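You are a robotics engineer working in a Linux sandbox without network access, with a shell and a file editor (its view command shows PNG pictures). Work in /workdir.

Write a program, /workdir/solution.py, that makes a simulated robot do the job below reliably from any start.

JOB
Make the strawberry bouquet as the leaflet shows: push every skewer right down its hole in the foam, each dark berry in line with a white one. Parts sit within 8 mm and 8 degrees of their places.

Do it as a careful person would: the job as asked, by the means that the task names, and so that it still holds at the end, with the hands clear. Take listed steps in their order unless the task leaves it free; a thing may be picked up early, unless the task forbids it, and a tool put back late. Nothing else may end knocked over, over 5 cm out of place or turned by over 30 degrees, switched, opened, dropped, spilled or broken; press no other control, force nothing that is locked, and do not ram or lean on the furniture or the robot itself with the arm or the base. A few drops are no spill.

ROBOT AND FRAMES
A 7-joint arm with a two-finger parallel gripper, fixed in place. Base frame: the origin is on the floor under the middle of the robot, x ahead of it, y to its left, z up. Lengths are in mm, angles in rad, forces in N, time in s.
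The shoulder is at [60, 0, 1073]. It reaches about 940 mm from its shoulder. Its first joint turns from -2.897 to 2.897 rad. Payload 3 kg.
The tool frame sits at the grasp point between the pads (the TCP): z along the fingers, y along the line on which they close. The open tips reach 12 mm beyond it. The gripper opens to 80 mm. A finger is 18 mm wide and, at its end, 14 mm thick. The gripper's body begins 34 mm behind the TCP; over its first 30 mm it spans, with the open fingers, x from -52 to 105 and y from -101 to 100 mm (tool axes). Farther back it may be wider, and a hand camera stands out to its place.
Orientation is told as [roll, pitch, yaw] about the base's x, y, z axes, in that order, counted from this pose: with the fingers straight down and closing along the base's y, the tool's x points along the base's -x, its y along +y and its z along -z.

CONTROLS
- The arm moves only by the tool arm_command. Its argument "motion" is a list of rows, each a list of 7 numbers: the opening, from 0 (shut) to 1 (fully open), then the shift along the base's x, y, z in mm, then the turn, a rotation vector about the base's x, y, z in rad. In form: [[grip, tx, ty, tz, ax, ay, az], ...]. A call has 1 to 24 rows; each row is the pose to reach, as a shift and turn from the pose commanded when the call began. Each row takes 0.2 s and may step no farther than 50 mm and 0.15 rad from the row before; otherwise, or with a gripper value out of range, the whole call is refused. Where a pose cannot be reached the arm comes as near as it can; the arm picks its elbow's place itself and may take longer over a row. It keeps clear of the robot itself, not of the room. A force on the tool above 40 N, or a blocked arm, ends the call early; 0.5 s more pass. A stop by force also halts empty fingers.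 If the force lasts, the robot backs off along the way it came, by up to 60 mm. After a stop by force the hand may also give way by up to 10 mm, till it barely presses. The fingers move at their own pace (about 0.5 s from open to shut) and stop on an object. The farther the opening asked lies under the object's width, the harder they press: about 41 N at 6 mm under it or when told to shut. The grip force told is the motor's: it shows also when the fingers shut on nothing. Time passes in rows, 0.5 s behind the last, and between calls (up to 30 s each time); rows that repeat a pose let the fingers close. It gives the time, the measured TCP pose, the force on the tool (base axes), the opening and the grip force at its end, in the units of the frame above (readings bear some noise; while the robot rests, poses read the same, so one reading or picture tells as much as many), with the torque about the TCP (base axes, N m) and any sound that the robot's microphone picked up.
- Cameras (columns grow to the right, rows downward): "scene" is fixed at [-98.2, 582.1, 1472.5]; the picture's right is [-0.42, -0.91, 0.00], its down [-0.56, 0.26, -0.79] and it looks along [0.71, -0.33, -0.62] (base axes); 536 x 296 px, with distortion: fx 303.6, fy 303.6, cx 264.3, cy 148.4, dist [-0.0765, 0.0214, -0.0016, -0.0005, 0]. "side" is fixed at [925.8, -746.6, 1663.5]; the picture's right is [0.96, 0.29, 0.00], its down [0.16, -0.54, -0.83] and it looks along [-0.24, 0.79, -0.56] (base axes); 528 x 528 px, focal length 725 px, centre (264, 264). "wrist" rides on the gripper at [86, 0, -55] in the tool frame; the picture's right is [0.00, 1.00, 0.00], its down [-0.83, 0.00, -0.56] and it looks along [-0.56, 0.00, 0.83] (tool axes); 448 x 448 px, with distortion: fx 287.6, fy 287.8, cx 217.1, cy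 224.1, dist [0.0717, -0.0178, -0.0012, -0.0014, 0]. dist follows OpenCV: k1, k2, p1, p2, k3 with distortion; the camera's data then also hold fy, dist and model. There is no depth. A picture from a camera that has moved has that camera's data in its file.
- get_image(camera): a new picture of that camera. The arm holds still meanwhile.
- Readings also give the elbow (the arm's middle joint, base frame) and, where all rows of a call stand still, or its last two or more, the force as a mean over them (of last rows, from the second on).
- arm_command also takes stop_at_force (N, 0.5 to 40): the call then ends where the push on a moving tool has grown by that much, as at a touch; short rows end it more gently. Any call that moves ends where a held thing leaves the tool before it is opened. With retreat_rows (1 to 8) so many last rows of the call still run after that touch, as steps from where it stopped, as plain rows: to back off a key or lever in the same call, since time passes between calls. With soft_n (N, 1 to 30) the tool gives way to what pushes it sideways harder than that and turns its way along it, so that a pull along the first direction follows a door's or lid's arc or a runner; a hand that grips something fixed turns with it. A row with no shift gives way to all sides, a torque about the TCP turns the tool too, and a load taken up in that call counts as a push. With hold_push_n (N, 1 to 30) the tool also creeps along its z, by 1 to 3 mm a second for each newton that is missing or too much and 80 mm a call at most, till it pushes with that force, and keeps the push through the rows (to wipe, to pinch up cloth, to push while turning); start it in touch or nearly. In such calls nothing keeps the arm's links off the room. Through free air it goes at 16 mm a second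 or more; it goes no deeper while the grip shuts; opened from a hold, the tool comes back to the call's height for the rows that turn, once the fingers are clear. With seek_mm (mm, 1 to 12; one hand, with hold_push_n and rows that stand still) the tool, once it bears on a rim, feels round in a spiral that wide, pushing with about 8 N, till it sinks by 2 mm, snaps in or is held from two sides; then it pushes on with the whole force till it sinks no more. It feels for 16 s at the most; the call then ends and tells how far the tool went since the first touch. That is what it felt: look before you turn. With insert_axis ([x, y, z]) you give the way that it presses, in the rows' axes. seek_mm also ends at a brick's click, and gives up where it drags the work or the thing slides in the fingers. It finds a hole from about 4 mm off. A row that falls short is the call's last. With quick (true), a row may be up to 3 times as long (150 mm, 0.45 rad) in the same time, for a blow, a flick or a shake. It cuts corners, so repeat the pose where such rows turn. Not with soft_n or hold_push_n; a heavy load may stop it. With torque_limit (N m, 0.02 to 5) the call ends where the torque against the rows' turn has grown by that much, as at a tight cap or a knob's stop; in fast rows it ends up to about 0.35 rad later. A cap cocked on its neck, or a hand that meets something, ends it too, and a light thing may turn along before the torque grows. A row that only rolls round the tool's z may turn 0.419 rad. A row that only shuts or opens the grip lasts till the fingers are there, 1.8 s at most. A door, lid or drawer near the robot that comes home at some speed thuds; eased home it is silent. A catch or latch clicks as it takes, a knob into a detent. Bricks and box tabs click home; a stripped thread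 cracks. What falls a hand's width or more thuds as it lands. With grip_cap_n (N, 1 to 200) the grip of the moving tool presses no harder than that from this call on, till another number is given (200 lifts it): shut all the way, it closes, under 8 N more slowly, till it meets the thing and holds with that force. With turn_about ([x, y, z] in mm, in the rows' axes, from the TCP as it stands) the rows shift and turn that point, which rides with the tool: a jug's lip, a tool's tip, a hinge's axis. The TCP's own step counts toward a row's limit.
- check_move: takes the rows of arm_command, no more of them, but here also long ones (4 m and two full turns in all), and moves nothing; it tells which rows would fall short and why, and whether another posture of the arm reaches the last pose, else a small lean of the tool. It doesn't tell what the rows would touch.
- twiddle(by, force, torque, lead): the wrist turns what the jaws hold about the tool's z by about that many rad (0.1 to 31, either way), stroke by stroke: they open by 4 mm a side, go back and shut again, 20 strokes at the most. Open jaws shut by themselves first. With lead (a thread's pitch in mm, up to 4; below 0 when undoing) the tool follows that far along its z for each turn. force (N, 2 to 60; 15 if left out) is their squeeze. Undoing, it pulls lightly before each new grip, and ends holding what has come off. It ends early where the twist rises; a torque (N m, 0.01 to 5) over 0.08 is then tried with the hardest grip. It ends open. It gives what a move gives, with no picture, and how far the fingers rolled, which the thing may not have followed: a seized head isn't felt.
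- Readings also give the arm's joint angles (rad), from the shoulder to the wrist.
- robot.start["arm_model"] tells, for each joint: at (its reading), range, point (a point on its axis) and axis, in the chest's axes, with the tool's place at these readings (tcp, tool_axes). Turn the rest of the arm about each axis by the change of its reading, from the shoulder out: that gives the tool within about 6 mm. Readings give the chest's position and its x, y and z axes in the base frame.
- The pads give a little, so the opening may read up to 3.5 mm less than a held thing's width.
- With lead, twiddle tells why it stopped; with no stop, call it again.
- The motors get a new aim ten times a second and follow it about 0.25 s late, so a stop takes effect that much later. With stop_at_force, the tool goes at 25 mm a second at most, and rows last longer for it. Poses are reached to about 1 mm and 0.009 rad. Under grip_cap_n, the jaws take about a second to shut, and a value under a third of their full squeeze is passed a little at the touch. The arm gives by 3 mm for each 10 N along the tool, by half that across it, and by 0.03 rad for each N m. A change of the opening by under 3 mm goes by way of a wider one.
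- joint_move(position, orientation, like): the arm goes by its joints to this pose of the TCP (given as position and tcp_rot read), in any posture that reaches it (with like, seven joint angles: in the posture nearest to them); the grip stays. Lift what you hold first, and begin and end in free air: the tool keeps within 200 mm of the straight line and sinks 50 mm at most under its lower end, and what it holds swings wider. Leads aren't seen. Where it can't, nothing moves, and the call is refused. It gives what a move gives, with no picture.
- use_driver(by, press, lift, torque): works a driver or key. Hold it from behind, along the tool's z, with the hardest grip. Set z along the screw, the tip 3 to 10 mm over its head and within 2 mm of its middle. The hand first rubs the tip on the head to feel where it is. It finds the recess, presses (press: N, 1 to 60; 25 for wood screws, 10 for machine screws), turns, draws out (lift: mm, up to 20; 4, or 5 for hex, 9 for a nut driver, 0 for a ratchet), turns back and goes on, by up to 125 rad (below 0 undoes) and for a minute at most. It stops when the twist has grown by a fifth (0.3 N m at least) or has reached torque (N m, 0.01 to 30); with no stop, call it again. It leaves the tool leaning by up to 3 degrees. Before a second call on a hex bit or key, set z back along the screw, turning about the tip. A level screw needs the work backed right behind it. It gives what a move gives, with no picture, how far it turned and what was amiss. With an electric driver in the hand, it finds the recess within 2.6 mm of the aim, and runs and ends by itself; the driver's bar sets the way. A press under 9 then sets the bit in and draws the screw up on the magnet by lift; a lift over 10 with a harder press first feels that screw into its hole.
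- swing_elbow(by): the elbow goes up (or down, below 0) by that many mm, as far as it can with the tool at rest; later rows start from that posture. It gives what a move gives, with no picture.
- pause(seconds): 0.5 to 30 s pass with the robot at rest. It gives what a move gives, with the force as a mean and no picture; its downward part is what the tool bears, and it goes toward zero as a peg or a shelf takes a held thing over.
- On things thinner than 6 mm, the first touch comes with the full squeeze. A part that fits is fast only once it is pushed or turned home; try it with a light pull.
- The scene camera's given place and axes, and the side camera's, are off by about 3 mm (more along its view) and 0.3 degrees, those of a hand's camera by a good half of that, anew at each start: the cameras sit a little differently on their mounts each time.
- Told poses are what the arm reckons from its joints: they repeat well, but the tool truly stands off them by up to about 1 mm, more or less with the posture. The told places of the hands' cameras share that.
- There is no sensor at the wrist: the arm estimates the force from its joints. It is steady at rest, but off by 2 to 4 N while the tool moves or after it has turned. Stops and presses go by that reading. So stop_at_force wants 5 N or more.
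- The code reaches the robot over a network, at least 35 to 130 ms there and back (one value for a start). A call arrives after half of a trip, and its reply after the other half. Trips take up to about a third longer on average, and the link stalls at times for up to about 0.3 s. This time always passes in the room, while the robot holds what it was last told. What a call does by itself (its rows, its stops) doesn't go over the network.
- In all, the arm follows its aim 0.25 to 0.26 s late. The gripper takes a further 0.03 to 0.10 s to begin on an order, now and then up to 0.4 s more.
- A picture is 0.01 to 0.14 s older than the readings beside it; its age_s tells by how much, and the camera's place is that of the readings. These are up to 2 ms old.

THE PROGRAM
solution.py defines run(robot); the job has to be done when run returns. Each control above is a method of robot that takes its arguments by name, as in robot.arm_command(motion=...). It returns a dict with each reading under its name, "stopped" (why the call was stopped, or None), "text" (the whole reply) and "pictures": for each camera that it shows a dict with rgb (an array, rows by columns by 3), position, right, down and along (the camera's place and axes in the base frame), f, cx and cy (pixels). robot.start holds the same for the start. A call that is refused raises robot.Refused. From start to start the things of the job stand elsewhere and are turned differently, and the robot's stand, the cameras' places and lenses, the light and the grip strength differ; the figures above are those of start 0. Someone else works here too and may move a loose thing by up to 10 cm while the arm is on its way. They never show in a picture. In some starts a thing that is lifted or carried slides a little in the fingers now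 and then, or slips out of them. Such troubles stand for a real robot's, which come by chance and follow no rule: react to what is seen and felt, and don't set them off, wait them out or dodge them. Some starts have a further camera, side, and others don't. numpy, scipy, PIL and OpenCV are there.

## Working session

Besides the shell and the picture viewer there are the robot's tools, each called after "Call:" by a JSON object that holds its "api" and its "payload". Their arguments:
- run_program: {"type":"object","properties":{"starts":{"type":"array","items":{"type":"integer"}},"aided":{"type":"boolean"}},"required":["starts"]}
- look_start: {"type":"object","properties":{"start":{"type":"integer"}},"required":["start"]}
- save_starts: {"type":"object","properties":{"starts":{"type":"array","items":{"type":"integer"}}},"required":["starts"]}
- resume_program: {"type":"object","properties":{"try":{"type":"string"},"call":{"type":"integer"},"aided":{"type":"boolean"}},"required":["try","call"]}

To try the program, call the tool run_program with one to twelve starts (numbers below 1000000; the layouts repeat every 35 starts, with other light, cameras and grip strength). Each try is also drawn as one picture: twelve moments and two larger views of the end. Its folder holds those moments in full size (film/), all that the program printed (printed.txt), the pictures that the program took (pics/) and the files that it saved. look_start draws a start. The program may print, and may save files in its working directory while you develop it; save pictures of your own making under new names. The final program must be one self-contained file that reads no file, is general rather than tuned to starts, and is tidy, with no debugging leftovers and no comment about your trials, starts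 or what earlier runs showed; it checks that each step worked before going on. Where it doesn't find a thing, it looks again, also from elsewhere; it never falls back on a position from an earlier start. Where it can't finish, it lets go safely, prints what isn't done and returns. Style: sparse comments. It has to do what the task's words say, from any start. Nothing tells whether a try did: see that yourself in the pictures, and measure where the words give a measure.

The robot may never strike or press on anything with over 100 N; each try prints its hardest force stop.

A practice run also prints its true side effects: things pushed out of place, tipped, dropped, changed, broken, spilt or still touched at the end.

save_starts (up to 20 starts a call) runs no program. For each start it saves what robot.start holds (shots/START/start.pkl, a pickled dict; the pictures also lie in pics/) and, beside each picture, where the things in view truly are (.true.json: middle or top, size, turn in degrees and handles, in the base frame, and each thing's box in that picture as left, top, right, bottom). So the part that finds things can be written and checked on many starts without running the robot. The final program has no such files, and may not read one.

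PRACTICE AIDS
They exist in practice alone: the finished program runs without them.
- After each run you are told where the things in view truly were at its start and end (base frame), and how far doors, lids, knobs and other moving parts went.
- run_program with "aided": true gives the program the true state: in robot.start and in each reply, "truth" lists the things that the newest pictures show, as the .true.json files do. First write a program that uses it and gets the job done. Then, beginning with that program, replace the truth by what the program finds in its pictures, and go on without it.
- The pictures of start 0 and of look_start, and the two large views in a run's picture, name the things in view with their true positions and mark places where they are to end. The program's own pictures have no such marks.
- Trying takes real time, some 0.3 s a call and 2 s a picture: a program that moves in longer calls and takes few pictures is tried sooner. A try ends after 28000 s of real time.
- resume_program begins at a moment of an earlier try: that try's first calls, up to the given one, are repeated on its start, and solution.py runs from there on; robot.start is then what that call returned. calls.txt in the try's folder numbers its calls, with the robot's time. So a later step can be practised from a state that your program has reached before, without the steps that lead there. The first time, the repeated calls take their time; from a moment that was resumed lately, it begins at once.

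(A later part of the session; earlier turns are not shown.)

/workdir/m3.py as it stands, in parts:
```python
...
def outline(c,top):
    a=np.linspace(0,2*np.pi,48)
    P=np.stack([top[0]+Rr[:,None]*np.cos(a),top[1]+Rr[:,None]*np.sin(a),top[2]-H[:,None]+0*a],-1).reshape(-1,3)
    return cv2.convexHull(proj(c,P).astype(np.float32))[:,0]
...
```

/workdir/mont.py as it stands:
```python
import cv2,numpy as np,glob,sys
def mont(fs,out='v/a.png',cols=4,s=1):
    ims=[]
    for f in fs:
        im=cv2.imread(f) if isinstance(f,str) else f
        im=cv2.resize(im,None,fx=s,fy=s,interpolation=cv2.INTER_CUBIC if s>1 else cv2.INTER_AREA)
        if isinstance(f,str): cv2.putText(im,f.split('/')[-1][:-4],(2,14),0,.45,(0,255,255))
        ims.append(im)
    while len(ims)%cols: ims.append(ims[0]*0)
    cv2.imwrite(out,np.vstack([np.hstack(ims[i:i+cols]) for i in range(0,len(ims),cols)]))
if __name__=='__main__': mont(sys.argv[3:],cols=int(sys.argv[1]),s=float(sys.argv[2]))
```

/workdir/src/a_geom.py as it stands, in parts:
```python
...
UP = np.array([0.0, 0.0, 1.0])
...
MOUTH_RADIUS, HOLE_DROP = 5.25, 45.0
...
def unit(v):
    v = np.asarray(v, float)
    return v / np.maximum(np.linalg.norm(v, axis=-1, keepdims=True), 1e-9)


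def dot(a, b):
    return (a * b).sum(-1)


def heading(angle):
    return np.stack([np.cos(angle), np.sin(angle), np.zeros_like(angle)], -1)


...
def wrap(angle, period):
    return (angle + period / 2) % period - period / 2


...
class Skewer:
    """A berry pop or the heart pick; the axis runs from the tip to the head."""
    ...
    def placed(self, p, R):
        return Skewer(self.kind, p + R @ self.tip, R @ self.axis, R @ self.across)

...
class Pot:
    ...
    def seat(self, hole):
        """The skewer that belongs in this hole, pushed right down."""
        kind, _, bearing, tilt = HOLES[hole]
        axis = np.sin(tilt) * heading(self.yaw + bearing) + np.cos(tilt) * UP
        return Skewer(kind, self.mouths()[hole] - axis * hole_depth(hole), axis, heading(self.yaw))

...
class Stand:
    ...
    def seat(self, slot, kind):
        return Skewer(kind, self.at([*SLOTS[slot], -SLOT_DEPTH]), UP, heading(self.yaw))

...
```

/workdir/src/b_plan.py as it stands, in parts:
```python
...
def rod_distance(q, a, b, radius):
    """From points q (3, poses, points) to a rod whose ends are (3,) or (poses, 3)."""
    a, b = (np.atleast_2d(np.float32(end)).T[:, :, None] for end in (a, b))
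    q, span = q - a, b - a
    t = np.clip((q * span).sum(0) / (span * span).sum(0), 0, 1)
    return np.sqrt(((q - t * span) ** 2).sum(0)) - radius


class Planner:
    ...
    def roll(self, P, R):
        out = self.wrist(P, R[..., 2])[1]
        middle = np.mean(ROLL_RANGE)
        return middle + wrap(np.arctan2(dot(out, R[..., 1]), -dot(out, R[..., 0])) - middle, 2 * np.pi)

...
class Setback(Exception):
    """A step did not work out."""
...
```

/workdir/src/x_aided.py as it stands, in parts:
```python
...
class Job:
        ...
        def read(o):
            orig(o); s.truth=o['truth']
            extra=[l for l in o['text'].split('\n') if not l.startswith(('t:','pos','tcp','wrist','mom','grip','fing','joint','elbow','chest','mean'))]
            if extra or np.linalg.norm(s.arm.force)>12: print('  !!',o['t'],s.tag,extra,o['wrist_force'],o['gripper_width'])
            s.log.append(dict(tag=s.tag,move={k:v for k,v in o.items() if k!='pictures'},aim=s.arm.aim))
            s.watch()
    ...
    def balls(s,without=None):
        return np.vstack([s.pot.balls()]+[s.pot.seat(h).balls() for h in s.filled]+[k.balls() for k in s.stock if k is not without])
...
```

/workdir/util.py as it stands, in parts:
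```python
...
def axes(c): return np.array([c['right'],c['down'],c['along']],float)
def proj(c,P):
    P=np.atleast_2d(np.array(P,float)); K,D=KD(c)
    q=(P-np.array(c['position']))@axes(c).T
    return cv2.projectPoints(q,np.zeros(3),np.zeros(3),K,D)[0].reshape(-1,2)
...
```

```bash
cd /workdir; grep -h "MOVED" runs/008*/printed.txt | cut -c1-200; cat > src/c_view.py <<'E'
CAMERA_PLACE = np.array([85.1, 0.0, -55.6])


class View:
    """A wrist picture. mount holds the camera's shift and turn off its told place, in its own axes."""

    def __init__(self, picture, mount):
        self.told = (np.array(picture["position"], float),
                     np.array([picture[k] for k in ("right", "down", "along")], float))
        self.remount(mount)
        self.f = np.array([picture["f"], picture.get("fy", picture["f"])])
        self.middle = np.array([picture["cx"], picture["cy"]])
        self.dist = np.array(picture.get("dist", np.zeros(5)), float)
        rgb = cv2.GaussianBlur(np.float32(picture["rgb"]), (0, 0), 0.6)
        self.size = np.array(rgb.shape[1::-1])
        self.rgb = rgb / np.float32(colour_cast(rgb))
        self.log = np.log(self.rgb + 6)
        self.grey = self.log.mean(2)
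        self.red = self.log[..., 0] - self.log[..., 1]
        self.yellow = self.log[..., 1] - self.log[..., 2]

    def remount(self, mount):
        self.eye = self.told[0] + mount[:3] @ self.told[1]
        self.axes = Rotation.from_rotvec(mount[3:]).as_matrix() @ self.told[1]

    def project(self, points):
        q = (points - self.eye) @ self.axes.T
        x, y = (np.clip(q[..., i] / np.maximum(q[..., 2], 1), -1.3, 1.3) for i in (0, 1))
        k1, k2, p1, p2, k3 = self.dist
        r = x * x + y * y
        bend = 1 + r * (k1 + r * (k2 + r * k3))
        return self.middle + self.f * np.stack([x * bend + 2 * p1 * x * y + p2 * (r + 2 * x * x),
                                                y * bend + 2 * p2 * x * y + p1 * (r + 2 * y * y)], -1)

    def rays(self, pixels):
        flat = ((np.asarray(pixels, float) - self.middle) / self.f).reshape(-1, 1, 2)
        flat = cv2.undistortPoints(flat, np.eye(3), self.dist)[:, 0]
        return unit(np.c_[flat, np.ones(len(flat))] @ self.axes)

    def on_level(self, pixels, z):
        rays = self.rays(pixels)
        return self.eye + rays * ((z - self.eye[2]) / np.minimum(rays[:, 2:], -1e-3))

    def scale(self, points):
        """Pixels per mm at these points."""
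        return self.f[0] / np.maximum((points - self.eye) @ self.axes[2], 1)

    def inside(self, pixels, margin=3):
        return ((pixels >= margin) & (pixels < self.size - 1 - margin)).all(-1)

    def sees(self, points, balls):
        return self.inside(self.project(points)) & (sight_gap(self.eye, points, balls) > 0)

    def edges(self, image, pixels, normals, reach):
        """Along each normal, the place and steepness of the steepest rise (of change, in colour)."""
        steps = np.arange(-reach - 1, reach + 1.01, 0.5)
        values = sample(image, pixels[:, None] + steps[:, None] * normals[:, None])
        slope = (values[:, 2:] - values[:, :-2])
        if slope.ndim == 3:
            slope = np.linalg.norm(slope, axis=2)
        peak = slope[:, 1:-1].argmax(1) + 1
        left, top, right = (slope[np.arange(len(peak)), peak + k] for k in (-1, 0, 1))
        shift = steps[peak + 1] + np.clip(0.25 * (right - left) / np.maximum(2 * top - left - right, 1e-6), -.5, .5)
        return pixels + shift[:, None] * normals, np.where(top >= np.maximum(left, right), top, 0)


def sample(image, pixels):
    flat = np.float32(pixels).reshape(-1, 2)
    padded = np.resize(flat, (len(flat) // 512 + 1, 512, 2))
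    values = cv2.remap(image, padded, None, cv2.INTER_LINEAR, borderMode=cv2.BORDER_REPLICATE)
    return values.reshape(-1, *image.shape[2:])[:len(flat)].reshape(pixels.shape[:-1] + image.shape[2:])


def colour_cast(rgb):
    """The commonest tint among the bright, nearly grey pixels."""
    pixels = rgb[::3, ::3].reshape(-1, 3)
    pixels = np.log(pixels[(pixels.min(1) > 60) & (pixels.max(1) < 245)])
    tints = pixels - pixels.mean(1, keepdims=True)
    cast = np.zeros(3)
    for radius in (0.2, 0.12, 0.08):
        near = np.linalg.norm(tints - cast, axis=1) < radius
        if near.sum() > 50:
            cast = np.median(tints[near], axis=0)
    return np.exp(cast)


def sight_gap(eye, points, balls):
    """How far each line of sight passes from the nearest ball."""
    flat = points.reshape(-1, 3)
    if not len(balls):
        return np.full(points.shape[:-1], np.inf)
    eyes = np.broadcast_to(eye, points.shape).reshape(-1, 3)
    gaps = rod_distance(np.float32(balls[:, :3].T[:, None]), eyes, flat, 0) - balls[:, 3]
    return gaps.min(1).reshape(points.shape[:-1])


def outward(outline):
    """Unit normals of closed convex outlines (..., points, 2)."""
    along = np.roll(outline, -1, -2) - np.roll(outline, 1, -2)
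    normal = unit(along[..., ::-1] * [1, -1])
    return normal * np.sign(dot(normal, outline - outline.mean(-2, keepdims=True)))[..., None]


def peaks(image, least, apart):
    rows, columns = np.nonzero((image > least) & (image >= cv2.dilate(image, np.ones((apart, apart)))))
    order = np.argsort(-image[rows, columns])
    return np.c_[columns, rows][order]


def dark_spots(view):
    """Small round dark spots on a bright, grey ground."""
    response = np.zeros_like(view.grey)
    for sigma in (1.6, 2.4, 3.6, 5.2):
        blurred = cv2.GaussianBlur(view.grey, (0, 0), sigma)
        xx, yy, xy = (cv2.Sobel(blurred, -1, *d, scale=sigma ** 2 / 4) for d in ((2, 0), (0, 2), (1, 1)))
        response = np.maximum(response, (xx + yy) / 2 - np.hypot((xx - yy) / 2, xy))
    ground = cv2.medianBlur(np.uint8(np.clip(view.rgb, 0, 255)), 31).astype(float)
    plain = (ground.min(2) > 0.85 * ground.max(2)) & (ground.min(2) > 0.55 * np.percentile(ground.min(2), 98))
    return peaks(response * plain, 0.07, 7)[:150].astype(float)


def find_pot(view, levels):
    """The pot whose hole pattern best fits the dark spots, with its foam within these heights."""
    pixels = dark_spots(view)
    if len(pixels) < 5:
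        return None
    level = np.mean(levels)
    spots = (view.on_level(pixels, level) - view.eye)[:, :2] @ [1, 1j]
    pattern = Pot(np.zeros(3), 0.0).mouths()[1:, :2] @ [1, 1j]
    tree = cKDTree(np.c_[spots.real, spots.imag])
    pairs = tree.query_pairs(100, output_type="ndarray")
    first, second = spots[np.r_[pairs, pairs[:, ::-1]].T]
    ends = np.array([(0, 1), (0, 4), (0, 5), (4, 5), (4, 8), (5, 8), (8, 9)])
    turn = ((second - first)[:, None] / (pattern[ends[:, 1]] - pattern[ends[:, 0]]))
    centre = first[:, None] - turn * pattern[ends[:, 0]]
    z = view.eye[2] + (level - view.eye[2]) / np.abs(turn)
    fits = (z > levels[0]) & (z < levels[1])
    if not fits.any():
        return None
    turn, centre, z = turn[fits], centre[fits], z[fits]
    holes = centre[:, None] + turn[:, None] * pattern
    miss = tree.query(np.stack([holes.real, holes.imag], -1))[0] / np.abs(turn)[:, None]
    score = np.maximum(1 - (miss / 4.5) ** 2, 0).sum(1)
    best = score.argmax()
    if score[best] < 5.5:
        return None
    offset = centre[best] / abs(turn[best])
    return Pot(np.array([view.eye[0] + offset.real, view.eye[1] + offset.imag, z[best]]), np.angle(turn[best]))


def sight_holes(view, pot, balls):
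    """The holes whose rims show plainly near their expected places, and their middles in the picture."""
    circle = heading(np.arange(24) * np.pi / 12) * MOUTH_RADIUS
    bright = np.ascontiguousarray(view.rgb[..., 2])
    holes, middles = [], []
    for hole, mouth in enumerate(pot.mouths()):
        clear = view.sees(mouth + circle, balls)
        if hole == 0 or clear.sum() < 12:
            continue
        rim, scale = view.project(mouth + circle), view.scale(mouth)
        normals = outward(rim)
        foam = np.percentile(sample(bright, view.project(mouth + 1.9 * circle)), 70)
        design = np.c_[normals, np.ones(24)]
        fit = np.zeros(3)
        for reach in (3.5, 2.0, 1.2):
            found, slope = view.edges(bright, rim + fit[:2], normals, max(reach * scale, 1.5))
            offset, good = dot(found - rim, normals), clear & (slope > 0.07 * foam)
            for limit in (np.inf, 1.5, 0.8, 0.6):
                used = good & (np.abs(design @ fit - offset) < limit * max(scale, 1))
                fit = np.linalg.solve(design[used].T @ design[used] + np.diag([.01, .01, 2]),
                                      design[used].T @ offset[used])
        if used.sum() >= 13 and abs(fit[2]) < 0.9 * max(scale, 1):
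            holes.append(hole)
            middles.append(view.project(mouth) + fit[:2])
    return holes, np.reshape(middles, (-1, 2))


def track_pot(view, pot, balls, least=4):
    """The pot's place refitted to this view, or None if it isn't about where it was."""
    holes, middles = sight_holes(view, pot, balls)
    if len(holes) < least:
        return None
    seen = view.on_level(middles, pot.centre[2])

    def moved(x):
        return Pot(pot.centre + [x[0], x[1], 0], pot.yaw + x[2] / 50)

    fit = least_squares(lambda x: (moved(x).mouths()[holes] - seen)[:, :2].ravel(), np.zeros(3),
                        loss="cauchy", f_scale=0.5)
    agree = np.linalg.norm(fit.fun.reshape(-1, 2), axis=1) < 1.2
    return moved(fit.x) if agree.sum() >= max(least, 0.6 * len(holes)) else None


def calibrate(sightings, pot):
    """The pot's place and the camera's mount, from (view, holes, middles) taken from several sides."""
    spread = np.array([1.8, 1.8, 2.5, 0.003, 0.003, 0.003])
    wobble = np.array([0.35, 0.35, 0.35, 0.001, 0.001, 0.001])

    def moved(x):
        return Pot(pot.centre + x[:3], pot.yaw + x[3] / 50)

    def misfit(x):
        mouths, errors = moved(x).mouths(), []
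        for (view, holes, middles), own in zip(sightings, x[10:].reshape(-1, 6)):
            view.remount(x[4:10] * spread + own * wobble)
            errors.append((view.project(mouths[holes]) - middles).ravel() / 0.25)
        return np.concatenate([*errors, x[4:]])

    fit = least_squares(misfit, np.zeros(10 + 6 * len(sightings)))
    if np.abs(fit.x[4:]).max() > 5 or np.sqrt(np.mean(fit.fun ** 2)) > 2:
        raise Setback("the views of the pot disagree")
    return moved(fit.x), fit.x[4:10] * spread


E
cat > dev.py <<'E'
import glob,pickle,time,sys,os
exec(''.join(open(f).read() for f in sorted(glob.glob('/workdir/src/[a-e]_*.py'))))
from mont import mont
np.set_printoptions(suppress=True,precision=2,linewidth=200)
def getpic(e):
    c=dict(e['pic']); c['rgb']=cv2.imdecode(c['rgb'],1); return c
RUNS=['007_start0']+[f'008_start{s}' for s in (1,3,5,7,8,18)]
def pics(run):
    return [dict(e,i=i) for i,e in enumerate(pickle.load(open(f'/workdir/runs/{run}/log.pkl','rb'))) if 'pic' in e]
def tpot(e):
    t=e['truth'][0]; return Pot(np.array([*t['centre'][:2],857.]),np.radians(t['yaw']))
def tstock(e):
    out=[]
    for t in e['truth']:
        k={'pearl':'white'}.get(t['name'].split()[0],t['name'].split()[0])
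        if ('pop' in t['name'] or 'pick' in t['name']) and abs(t['foot_top_z'][0]-736)<3 and t['tilt']<5:
            out.append(Skewer(k,np.array([*t['centre'][:2],736.]),UP,heading(np.radians(t['yaw']))))
    return out
def tstands(e):
    T=e['truth']; out=[]
    for idx in ([2,3,6,8,10,11],[4,5,7,9,12,13]):
        P=np.array([T[i]['centre'] for i in idx]); d=P[1]-P[0]
        out.append(Stand(np.array([*P.mean(0)[:2],776.]),np.arctan2(d[1],d[0])))
    return out
def tballs(e):
    p=tpot(e); b=[p.seat(h).balls() for h in e['filled']]+[s.balls() for s in tstock(e)]
    if e['held']: b.append(Skewer(**e['held']).placed(e['p'],e['R']).balls())
    return np.vstack(b)
E
cat > t1.py <<'E'
from dev import *
mounts={}
for run in RUNS:
    E=pics(run); S=[]; t=time.time()
    for e in E[:6]:
        v=View(getpic(e),np.zeros(6)); p=find_pot(v,(780,940))
        if p is None: print('none',e['i'],end=' '); continue
        p.yaw=tpot(e).yaw+wrap(p.yaw-tpot(e).yaw,np.pi/2)
        h,m=sight_holes(v,p,np.zeros((0,4))); print(np.round(p.centre-tpot(e).centre),len(h),end=' '); S.append((v,h,m))
    p,m=calibrate(S,p); mounts[run]=(m,p.centre[2])
    print('\n',run,p.centre-tpot(e).centre,round(np.degrees(p.yaw-tpot(e).yaw),1),m[:3],m[3:]*1000,round(time.time()-t,1))
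    for tag in ('look','pre','after','final'):
        r=[];n=0;g=0
        for e in E:
            if e['tag']!=tag: continue
            v=View(getpic(e),m); q=tpot(e); q.centre[2]=p.centre[2]; k=track_pot(v,q,tballs(e),3); n+=1
            if k: r.append([*(k.centre-q.centre)[:2],np.degrees(k.yaw-q.yaw)])
            f=find_pot(v,(835,880)); g+=f is not None and np.linalg.norm(f.centre-q.centre)<30
            if f is not None and np.linalg.norm(f.centre-q.centre)>30: print('false',e['i'])
        if r: print('   ',tag,len(r),'/',n,'global',g,np.mean(r,0),np.std(r,0))
pickle.dump(mounts,open('mounts.pkl','wb'))
E
python3 t1.py
```

```text
none 1 [  0.   2. -12.] 12 [ 0. -2. -6.] 12 [-2. -0. -9.] 12 [ 1.  2. -6.] 12 [ 2.  1. -5.] 12 
 007_start0 [-0.66  0.37  0.3 ] -0.2 [-0.48  1.92 -0.98] [ 3.22  0.13 -1.43] 0.7
    look 13 / 13 global 13 [-0.96  0.43 -0.18] [0.24 0.19 0.15]
    pre 13 / 13 global 13 [-0.56  0.43 -0.12] [0.31 0.39 0.13]
    after 13 / 13 global 13 [-0.6   0.42 -0.11] [0.25 0.43 0.13]
    final 2 / 2 global 2 [-0.92  0.45  0.11] [0.35 0.26 0.06]
none 1 [-3.  0.  1.] 12 [ 1.  1. -3.] 12 [-1.  1. -5.] 12 [ 1.  0. -3.] 12 [ 3.  1. -4.] 12 
 008_start1 [0.01 0.54 0.8 ] 0.3 [-0.03  0.93  2.76] [1.58 2.69 0.47] 0.6
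    look 13 / 13 global 13 [0.04 0.85 0.25] [0.14 0.26 0.09]
    pre 17 / 17 global 15 [0.16 0.72 0.25] [0.19 0.21 0.13]
    after 13 / 13 global 12 [0.09 0.81 0.22] [0.26 0.18 0.12]
    final 2 / 2 global 2 [0.4  1.27 0.15] [0.02 0.08 0.07]
none 1 [2. 0. 1.] 12 [ 1. -3. -1.] 12 [ 3.  0. -4.] 12 [ 1.  5. -0.] 12 [-3.  1. -1.] 12 
 008_start3 [-0.61  0.88  1.96] -0.5 [ 1.59 -2.12  0.65] [1.25 0.37 0.54] 0.9
    look 13 / 13 global 13 [-0.74  0.44 -0.14] [0.45 0.18 0.33]
    pre 20 / 20 global 20 [-0.52  0.53 -0.12] [0.45 0.4  0.32]
    after 13 / 13 global 12 [-0.54  0.64 -0.07] [0.46 0.36 0.39]
    final 2 / 2 global 1 [-0.74  0.49  0.31] [0.19 0.35 0.03]
none 1 [1. 0. 3.] 12 [ 3. -2. -2.] 12 [ 2.  0. -6.] 12 [ 1.  3. -2.] 12 [ 0. -0. -5.] 12 
 008_start5 [0.02 0.14 1.13] 0.3 [-0.21  0.12 -0.36] [-1.01 -0.06 -0.49] 0.9
    look 13 / 13 global 13 [-0.04 -0.13  0.14] [0.52 0.41 0.16]
    pre 17 / 17 global 17 [-0.35  0.09  0.18] [0.44 0.32 0.19]
    after 13 / 13 global 12 [-0.2   0.16  0.2 ] [0.37 0.25 0.18]
    final 2 / 2 global 1 [-0.24 -0.08  0.2 ] [0.04 0.34 0.14]
none 1 [ 5.  2. -6.] 12 [ 4. -2. -4.] 12 [ 2.  1. -7.] 12 [ 1.  4. -3.] 12 [ 1.  1. -6.] 12 
 008_start7 [0.68 0.91 0.64] -0.2 [ 0.02  0.03 -1.04] [-0.13 -0.08 -1.08] 1.0
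    look 15 / 15 global 15 [ 0.55  1.07 -0.26] [0.19 0.21 0.13]
    pre 17 / 18 global 17 [ 0.68  0.94 -0.21] [0.27 0.3  0.11]
    after 12 / 13 global 11 [ 0.79  0.83 -0.16] [0.22 0.2  0.15]
    final 2 / 2 global 2 [0.89 0.55 0.15] [0.15 0.05 0.08]
[ 3. -0. -5.] 12 none 3 [ 1. -2. -2.] 12 [ 2.  1. -6.] 12 [ 1.  3. -3.] 12 [-2. -2. -4.] 12 
 008_start8 [-0.54  0.34  0.55] -0.2 [-1.69 -0.66  1.42] [ 0.62 -0.09 -1.07] 0.7
    look 12 / 13 global 12 [-0.32  0.55  0.23] [0.36 0.14 0.36]
    pre 13 / 13 global 10 [-0.4   0.3   0.21] [0.23 0.21 0.39]
    after 13 / 13 global 9 [-0.38  0.33  0.25] [0.3  0.24 0.38]
    final 2 / 2 global 1 [-0.77  0.28  0.54] [0.24 0.23 0.04]
none 1 [ 0. -0.  1.] 12 [ 3. -4. -4.] 12 [ 4.  1. -8.] 12 [ 2.  4. -2.] 12 [-1.  0. -6.] 12 
 008_start18 [0.58 0.5  0.76] -0.0 [ 0.95 -1.44 -1.23] [2.06 1.04 0.01] 0.9
    look 9 / 10 global 9 [ 0.64  0.56 -0.04] [0.12 0.07 0.05]
    pre 8 / 9 global 8 [ 0.68  0.51 -0.02] [0.13 0.17 0.05]
    after 8 / 9 global 8 [ 0.64  0.53 -0.02] [0.11 0.16 0.04]
```

```bash
cd /workdir && ls -la . src runs && cat src/a_geom.py src/b_plan.py
```

```text
.:
total 104
drwxr-xr-x  8 agent agent  4096 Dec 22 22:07 .
drwxr-xr-x 22 root  root   4096 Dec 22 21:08 ..
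-rw-r--r--  1 agent agent  1528 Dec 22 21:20 base.py
-rw-r--r--  1 agent agent  1377 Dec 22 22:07 dev.py
-rw-r--r--  1 agent agent   497 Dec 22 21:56 lv.py
-rw-r--r--  1 agent agent  2833 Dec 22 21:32 m1.py
-rw-r--r--  1 agent agent  1216 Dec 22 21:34 m2.py
-rw-r--r--  1 agent agent  1178 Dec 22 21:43 m3.py
-rw-r--r--  1 agent agent   590 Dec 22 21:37 mont.py
-rw-r--r--  1 agent agent   918 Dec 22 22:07 mounts.pkl
-rw-r--r--  1 agent agent   786 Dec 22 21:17 ov.py
drwxr-xr-x  2 agent agent  4096 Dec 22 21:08 pics
drwxr-xr-x 13 agent agent  4096 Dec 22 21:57 runs
drwxr-xr-x 42 agent agent  4096 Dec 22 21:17 shots
-rw-r--r--  1 agent agent 23848 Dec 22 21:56 solution.py
drwxr-xr-x  2 agent agent  4096 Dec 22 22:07 src
drwxr-xr-x  3 agent agent  4096 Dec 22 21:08 start0
-rw-r--r--  1 agent agent  3187 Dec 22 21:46 study.py
-rw-r--r--  1 agent agent  1202 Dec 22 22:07 t1.py
-rw-r--r--  1 agent agent  1497 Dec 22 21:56 util.py
drwxr-xr-x  2 agent agent  4096 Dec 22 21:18 v

runs:
total 52
drwxr-xr-x 13 agent agent 4096 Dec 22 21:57 .
drwxr-xr-x  8 agent agent 4096 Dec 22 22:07 ..
drwxr-xr-x  3 agent agent 4096 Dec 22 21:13 002_start1
drwxr-xr-x  4 agent agent 4096 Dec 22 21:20 004_start0
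drwxr-xr-x  4 agent agent 4096 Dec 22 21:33 005_start0
drwxr-xr-x  4 agent agent 4096 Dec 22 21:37 006_start0
drwxr-xr-x  4 agent agent 4096 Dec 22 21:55 007_start0
drwxr-xr-x  4 agent agent 4096 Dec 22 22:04 008_start1
drwxr-xr-x  4 agent agent 4096 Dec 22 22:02 008_start18
drwxr-xr-x  4 agent agent 4096 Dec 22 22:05 008_start3
drwxr-xr-x  4 agent agent 4096 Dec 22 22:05 008_start5
drwxr-xr-x  4 agent agent 4096 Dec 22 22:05 008_start7
drwxr-xr-x  4 agent agent 4096 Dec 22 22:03 008_start8

src:
total 52
drwxr-xr-x 2 agent agent 4096 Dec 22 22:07 .
drwxr-xr-x 8 agent agent 4096 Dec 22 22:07 ..
-rw-r--r-- 1 agent agent 4936 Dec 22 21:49 a_geom.py
-rw-r--r-- 1 agent agent 9481 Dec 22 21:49 b_plan.py
-rw-r--r-- 1 agent agent 9980 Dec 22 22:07 c_view.py
-rw-r--r-- 1 agent agent 9431 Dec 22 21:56 x_aided.py
"""Builds the strawberry bouquet: heart, white, pink and dark berries, in the leaflet's order."""
from dataclasses import dataclass, replace

import cv2
import numpy as np
from scipy.optimize import least_squares
from scipy.spatial import cKDTree
from scipy.spatial.transform import Rotation

UP = np.array([0.0, 0.0, 1.0])
DOWNWARD = np.diag([-1.0, 1.0, -1.0])

# Sizes of the parts, in mm.
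ORDER = ("heart", "white", "pink", "dark")
LENGTH = {"heart": 242.0, "white": 201.0, "pink": 166.0, "dark": 166.0}
WAIST = {"heart": 15.0, "white": 28.0, "pink": 28.0, "dark": 28.0}
WIDTH = {"heart": 55.0, "white": 35.5, "pink": 35.5, "dark": 35.5}
BERRY_PROFILE = np.array([(0, 0), (1, 3.4), (3, 6.3), (6, 9.1), (10, 11.9), (15, 14.5), (20, 16.3),
                          (25, 17.4), (30, 17.8), (35, 17.1), (39, 15), (42, 11), (44, 4)], float)
HEART_PROFILE = np.array([(4, 6), (3, 13), (5, 20), (11, 24), (19, 24), (27, 19), (35, 12), (43, 4)], float)
FOAM_HEIGHT, RIM_HEIGHT, RIM_RADIUS = 127.0, 138.0, 74.0
MOUTH_RADIUS, HOLE_DROP = 5.25, 45.0
STAND_SIZE = np.array([200.0, 124.0, 46.0])
SLOT_DEPTH = 40.0
SLOTS = np.array([(x, y) for x in (-75, 0, 75) for y in (-40, 40)] + [(-37.5, 0), (37.5, 0)])
# Kind, radius, bearing and outward tilt of each hole in the foam.
HOLES = [("heart", 0.0, 0.0, 0.0)] + [
    (kind, radius, np.radians(first + 90 * k), np.radians(tilt))
    for kind, radius, first, tilt in (("white", 26, 45, 14), ("pink", 50, 0, 26), ("dark", 50, 45, 26))
    for k in range(4)]

# The arm: wrist offsets, the longest shoulder-to-wrist span and the last joint's usable range.
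FLANGE, WRIST_OFFSET, SPAN = 207.0, 88.0, 715.0
ROLL_RANGE = (-3.42, 1.85)
PAD = np.array([0.0, 0.0, 3.5])


def unit(v):
    v = np.asarray(v, float)
    return v / np.maximum(np.linalg.norm(v, axis=-1, keepdims=True), 1e-9)


def dot(a, b):
    return (a * b).sum(-1)


def heading(angle):
    return np.stack([np.cos(angle), np.sin(angle), np.zeros_like(angle)], -1)


def frame(z, x):
    """Axes (as columns) with the given z, and x as near to the given one as can be."""
    z = unit(z)
    x = unit(x - z * dot(z, x)[..., None])
    return np.stack(np.broadcast_arrays(x, np.cross(z, x), z), -1)


def wrap(angle, period):
    return (angle + period / 2) % period - period / 2


@dataclass(eq=False)
class Skewer:
    """A berry pop or the heart pick; the axis runs from the tip to the head."""
    kind: str
    tip: np.ndarray
    axis: np.ndarray
    across: np.ndarray

    def below_top(self, depth):
        return self.tip + np.multiply.outer(LENGTH[self.kind] - np.asarray(depth, float), self.axis)

    @property
    def waist(self):
        return self.below_top(WAIST[self.kind])

    def placed(self, p, R):
        return Skewer(self.kind, p + R @ self.tip, R @ self.axis, R @ self.across)

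    def seen_from(self, p, R):
        return self.placed(-R.T @ p, R.T)

    def head_balls(self):
        if self.kind != "heart":
            return np.c_[self.below_top([8, 17, 29]), [8.5, 14.5, 18.3]]
        middle, side = self.below_top(HEART_PROFILE[:, 0]), np.outer(HEART_PROFILE[:, 1], self.across)
        return np.c_[np.r_[middle + side, middle - side], np.full(2 * len(side), 3.5)]

    def balls(self):
        stick = self.below_top(np.arange(52, LENGTH[self.kind] - 50, 15))
        return np.r_[self.head_balls(), np.c_[stick, np.full(len(stick), 4.0)]]


@dataclass(eq=False)
class Pot:
    centre: np.ndarray  # middle of the foam's top
    yaw: float

    def mouths(self):
        radius, bearing = np.array([h[1:3] for h in HOLES]).T
        return self.centre + radius[:, None] * heading(self.yaw + bearing)

    def seat(self, hole):
        """The skewer that belongs in this hole, pushed right down."""
        kind, _, bearing, tilt = HOLES[hole]
        axis = np.sin(tilt) * heading(self.yaw + bearing) + np.cos(tilt) * UP
        return Skewer(kind, self.mouths()[hole] - axis * hole_depth(hole), axis, heading(self.yaw))

    def balls(self):
        ring = heading(np.arange(24) * np.pi / 12)
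        rim = self.centre + RIM_RADIUS * ring + (RIM_HEIGHT - FOAM_HEIGHT - 4) * UP
        body = self.centre - np.outer([72, 100], UP)
        return np.r_[np.c_[rim, np.full(24, 4.0)], np.c_[body, [68, 62]]]


def hole_depth(hole):
    return HOLE_DROP / np.cos(HOLES[hole][3])


@dataclass(eq=False)
class Stand:
    centre: np.ndarray  # middle of the top face
    yaw: float

    def at(self, local):
        return self.centre + np.asarray(local) @ frame(UP, heading(self.yaw)).T

    def corners(self):
        return self.at(STAND_SIZE * [(x, y, z) for x in (-.5, .5) for y in (-.5, .5) for z in (0, -1)])

    def seat(self, slot, kind):
        return Skewer(kind, self.at([*SLOTS[slot], -SLOT_DEPTH]), UP, heading(self.yaw))

    def balls(self):
        grid = [(x, y, -20) for x in (-81, -40, 0, 40, 81) for y in (-43, 0, 43)]
        return np.c_[self.at(grid), np.full(len(grid), 23.0)]


def box_distance(x, y, z, half):
    x, y, z = np.abs(x) - half[0], np.abs(y) - half[1], np.abs(z) - half[2]
    outside = np.sqrt(np.maximum(x, 0) ** 2 + np.maximum(y, 0) ** 2 + np.maximum(z, 0) ** 2)
    return outside + np.minimum(np.maximum(np.maximum(x, y), z), 0)


def rod_distance(q, a, b, radius):
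    """From points q (3, poses, points) to a rod whose ends are (3,) or (poses, 3)."""
    a, b = (np.atleast_2d(np.float32(end)).T[:, :, None] for end in (a, b))
    q, span = q - a, b - a
    t = np.clip((q * span).sum(0) / (span * span).sum(0), 0, 1)
    return np.sqrt(((q - t * span) ** 2).sum(0)) - radius


class Planner:
    """Reach, clearance and paths of the hand among obstacles that are given as balls."""

    def __init__(self, shoulder):
        self.shoulder = shoulder
        self.random = np.random.default_rng(0)

    def wrist(self, P, z):
        """The wrist's centre, and the direction from it to the tool's axis."""
        flange = P - FLANGE * z
        out = frame(z, flange - self.shoulder)[..., 0]
        return flange - WRIST_OFFSET * out, out

    def stretch(self, P, R):
        return np.linalg.norm(self.wrist(P, R[..., 2])[0] - self.shoulder, axis=-1)

    def roll(self, P, R):
        out = self.wrist(P, R[..., 2])[1]
        middle = np.mean(ROLL_RANGE)
        return middle + wrap(np.arctan2(dot(out, R[..., 1]), -dot(out, R[..., 0])) - middle, 2 * np.pi)

    def axes(self, P, z, roll):
        out = self.wrist(P, z)[1]
        roll = np.asarray(roll)[..., None]
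        return frame(z, -np.cos(roll) * out - np.sin(roll) * np.cross(z, out))

    def reaches(self, P, R, spare=0.0):
        roll = self.roll(P, R)
        return (self.stretch(P, R) < SPAN - spare) & (roll > ROLL_RANGE[0]) & (roll < ROLL_RANGE[1])

    def clearance(self, P, R, balls, opening, held=None):
        """For each pose, the gap between the balls and the hand, the forearm or the held skewer."""
        if len(P) > 200:
            return np.concatenate([self.clearance(P[i:i + 200], R[i:i + 200], balls, opening, held)
                                   for i in range(0, len(P), 200)])
        q = np.ascontiguousarray(((balls[:, :3] - P[:, None]) @ R).transpose(2, 0, 1), np.float32)
        x, y, z = q
        finger = np.abs(y) - np.float32(opening / 2)
        tapered = np.maximum(np.abs(x) - 0.19 * np.clip(-z - 34, 0, 70), 0)
        wrist, out = self.wrist(P, R[..., 2])
        back, left, wrist = (np.einsum("ni,nij->nj", v, R) for v in
                             (unit(self.shoulder - wrist), np.cross(out, R[..., 2]), wrist - P))
        gaps = [box_distance(x, finger - 7, z - 3, (9, 7, 9)),
                box_distance(x, finger - 17, z + 20, (10, 9, 14)),
                box_distance(tapered, y, z + 81, (18.5, 102, 47)),
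                box_distance(x + 41, y, z + 61.5, (11, 17, 18)),
                rod_distance(q, (92, -5, -65), (92, 5, -65), 17),
                rod_distance(q, (30, 0, -92), (85, 0, -72), 7),
                rod_distance(q, (0, 0, -135), (0, 0, -250), 48),
                rod_distance(q, wrist, wrist + 80 * left, 58),
                rod_distance(q, wrist + 80 * left, wrist + 250 * back + 40 * left, 52)]
        if held is not None:
            gaps.append(rod_distance(q, held.tip, held.waist, 2))
            gaps.append(rod_distance(q, held.waist, held.waist + held.axis, WIDTH[held.kind] / 2 + 1))
        return (np.minimum.reduce(gaps) - balls[:, 3]).min(1)

    def poses(self, knots):
        P, lean = knots[..., :3], knots[..., 3:5]
        z = unit(np.concatenate([lean, -np.ones_like(lean[..., :1])], -1))
        return P, self.axes(P, z, knots[..., 5])

    def path(self, start, goal, balls, floor, opening, held=None):
        """Closely spaced poses from start to goal with their clearances, or None."""
        a, b = (np.r_[p, -R[:2, 2] / R[2, 2], self.roll(p, R)] for p, R in (start, goal))
        scale = np.array([1, 1, 1, 170, 170, 110])
        lowest = held.tip if held is not None else np.array([0, 0, 12.0])
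        ends = self.poses(np.array([a, b]))
        end_gaps = self.clearance(*ends, balls, opening, held)
        longest = max(SPAN, self.stretch(*ends).max()) + 0.5
        floor = min(floor, (ends[0] + ends[1] @ lowest)[:, 2].min() - 1)

        def judge(knots):
            P, R = self.poses(knots)
            gap = self.clearance(P, R, balls, opening, held)
            away = [np.linalg.norm(P - end[:3], axis=1) for end in (a, b)]
            wanted = np.minimum(np.minimum(*(min(g - 1, 12) + 0.12 * d for g, d in zip(end_gaps, away))), 30)
            stretch = self.stretch(P, R)
            beyond = (np.maximum(stretch - longest, 0) + np.maximum(300 - stretch, 0)
                      + np.maximum(floor - (P + R @ lowest)[:, 2], 0))
            return np.maximum(wanted - gap, 0) + 3 * np.maximum(min(4, end_gaps.min()) - gap, 0), beyond, gap

        def sample(vias, step):
            knots = [a, *vias, b]
            legs = [np.linspace(u, v, int(np.linalg.norm((v - u) * scale) / step) + 2)[1:]
                    for u, v in zip(knots, knots[1:])]
            return np.concatenate(legs)

        def cost(vias, step=12):
            near, beyond, _ = judge(sample(vias, step))
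            fault = near + 3 * beyond
            length = np.linalg.norm(np.diff([a, *vias, b], axis=0) * scale, axis=1).sum()
            return fault.max() + 0.1 * fault.sum() + 0.002 * length, fault.max(), vias

        def raised(knot, other, rise, share):
            via = knot + share * (other - knot)
            via[2] = max(knot[2] + rise, via[2])
            for _ in range(10):
                if self.stretch(*self.poses(via)) < SPAN - 3:
                    break
                via[3:5] += 0.06 * unit(via[:2] - self.shoulder[:2])
            return via

        rises = ((0, 0.3), (70, 0), (70, 0.15), (140, 0), (140, 0.15), (210, 0.05))
        guesses = sorted((cost(np.array([raised(a, b, *u), raised(b, a, *v)])) for u in rises for v in rises),
                         key=lambda c: c[0])
        for attempt, best in enumerate(guesses[:8]):
            step = 12 if attempt == 0 else 6
            if best[1] > 1 or attempt:
                u, v = best[2]
                best = cost(np.array([(2 * a + u) / 3, u, (u + v) / 2, v, (v + 2 * b) / 3]), step)
            for _ in range(500):
                if best[1] <= 1:
                    break
                nudge = self.random.normal(size=best[2].shape) / scale * self.random.choice([4, 12, 35])
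                nudge *= self.random.random((len(nudge), 1)) < 0.4
                best = min(best, cost(best[2] + nudge, step), key=lambda c: c[0])
            knots = sample(best[2], 3)
            _, beyond, gap = judge(knots)
            if beyond.max() < 1.5 and gap.min() > min(3, end_gaps.min() - 1.5):
                return (*self.poses(knots), gap)
        return None


class Setback(Exception):
    """A step did not work out."""


class Arm:
    """Moves the tool, keeping track of the commanded (aim) and the measured pose."""

    def __init__(self, robot):
        self.robot = robot
        self.read(robot.start)
        self.aim = (self.p, self.R)
        self.opening = self.width

    def read(self, reply):
        self.reply = reply
        self.p = np.array(reply["position"], float)
        self.R = Rotation.from_euler("xyz", reply["tcp_rot"]).as_matrix() @ DOWNWARD
        self.force = np.array(reply["wrist_force"], float)
        self.width = reply["gripper_width"]

    def follow(self, poses, **options):
        """Runs through the poses, one a row; False if the arm was stopped or fell short."""
        for first in range(0, len(poses), 24):
            part = poses[first:first + 24]
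            p0, R0 = self.aim
            rows = [[min(self.opening / 80, 1.0), *(p - p0), *Rotation.from_matrix(R @ R0.T).as_rotvec()]
                    for p, R in part]
            self.read(self.robot.arm_command(motion=np.array(rows).tolist(), **options))
            self.aim = part[-1]
            if self.reply["stopped"] or "out of reach" in self.reply["text"]:
                self.aim = (self.p, self.R)
                return False
        return True

    def line(self, p, R=None, step=15.0, rest=0, **options):
        p0, R0 = self.aim
        turn = Rotation.from_matrix((R0 if R is None else R) @ R0.T).as_rotvec()
        count = int(max(np.linalg.norm(p - p0) / step, np.linalg.norm(turn) / min(0.12, step / 150))) + 1
        shares = [k / count for k in range(1, count + 1)] + [1.0] * rest
        return self.follow([(p0 + s * (p - p0), Rotation.from_rotvec(s * turn).as_matrix() @ R0)
                            for s in shares], **options)

    def travel(self, P, R, gap, **options):
        """Follows a planned path, more slowly where it is tight."""
        P, R = np.r_[[self.aim[0]], P], np.r_[[self.aim[1]], R]
        turns = Rotation.from_matrix(R[1:] @ R[:-1].transpose(0, 2, 1)).magnitude()
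        effort = np.maximum(np.linalg.norm(np.diff(P, axis=0), axis=1) / 44, turns / 0.13)
        effort /= np.clip(gap / 45, 0.22, 1)
        poses, spent = [], 0.0
        for k, more in enumerate(effort):
            if spent + more > 1:
                poses.append((P[k], R[k]))
                spent = 0.0
            spent += more
        return self.follow(poses + [(P[-1], R[-1])], **options)

    def grip(self, opening, **options):
        self.opening = opening
        return self.follow([self.aim] * 2, **options)
```

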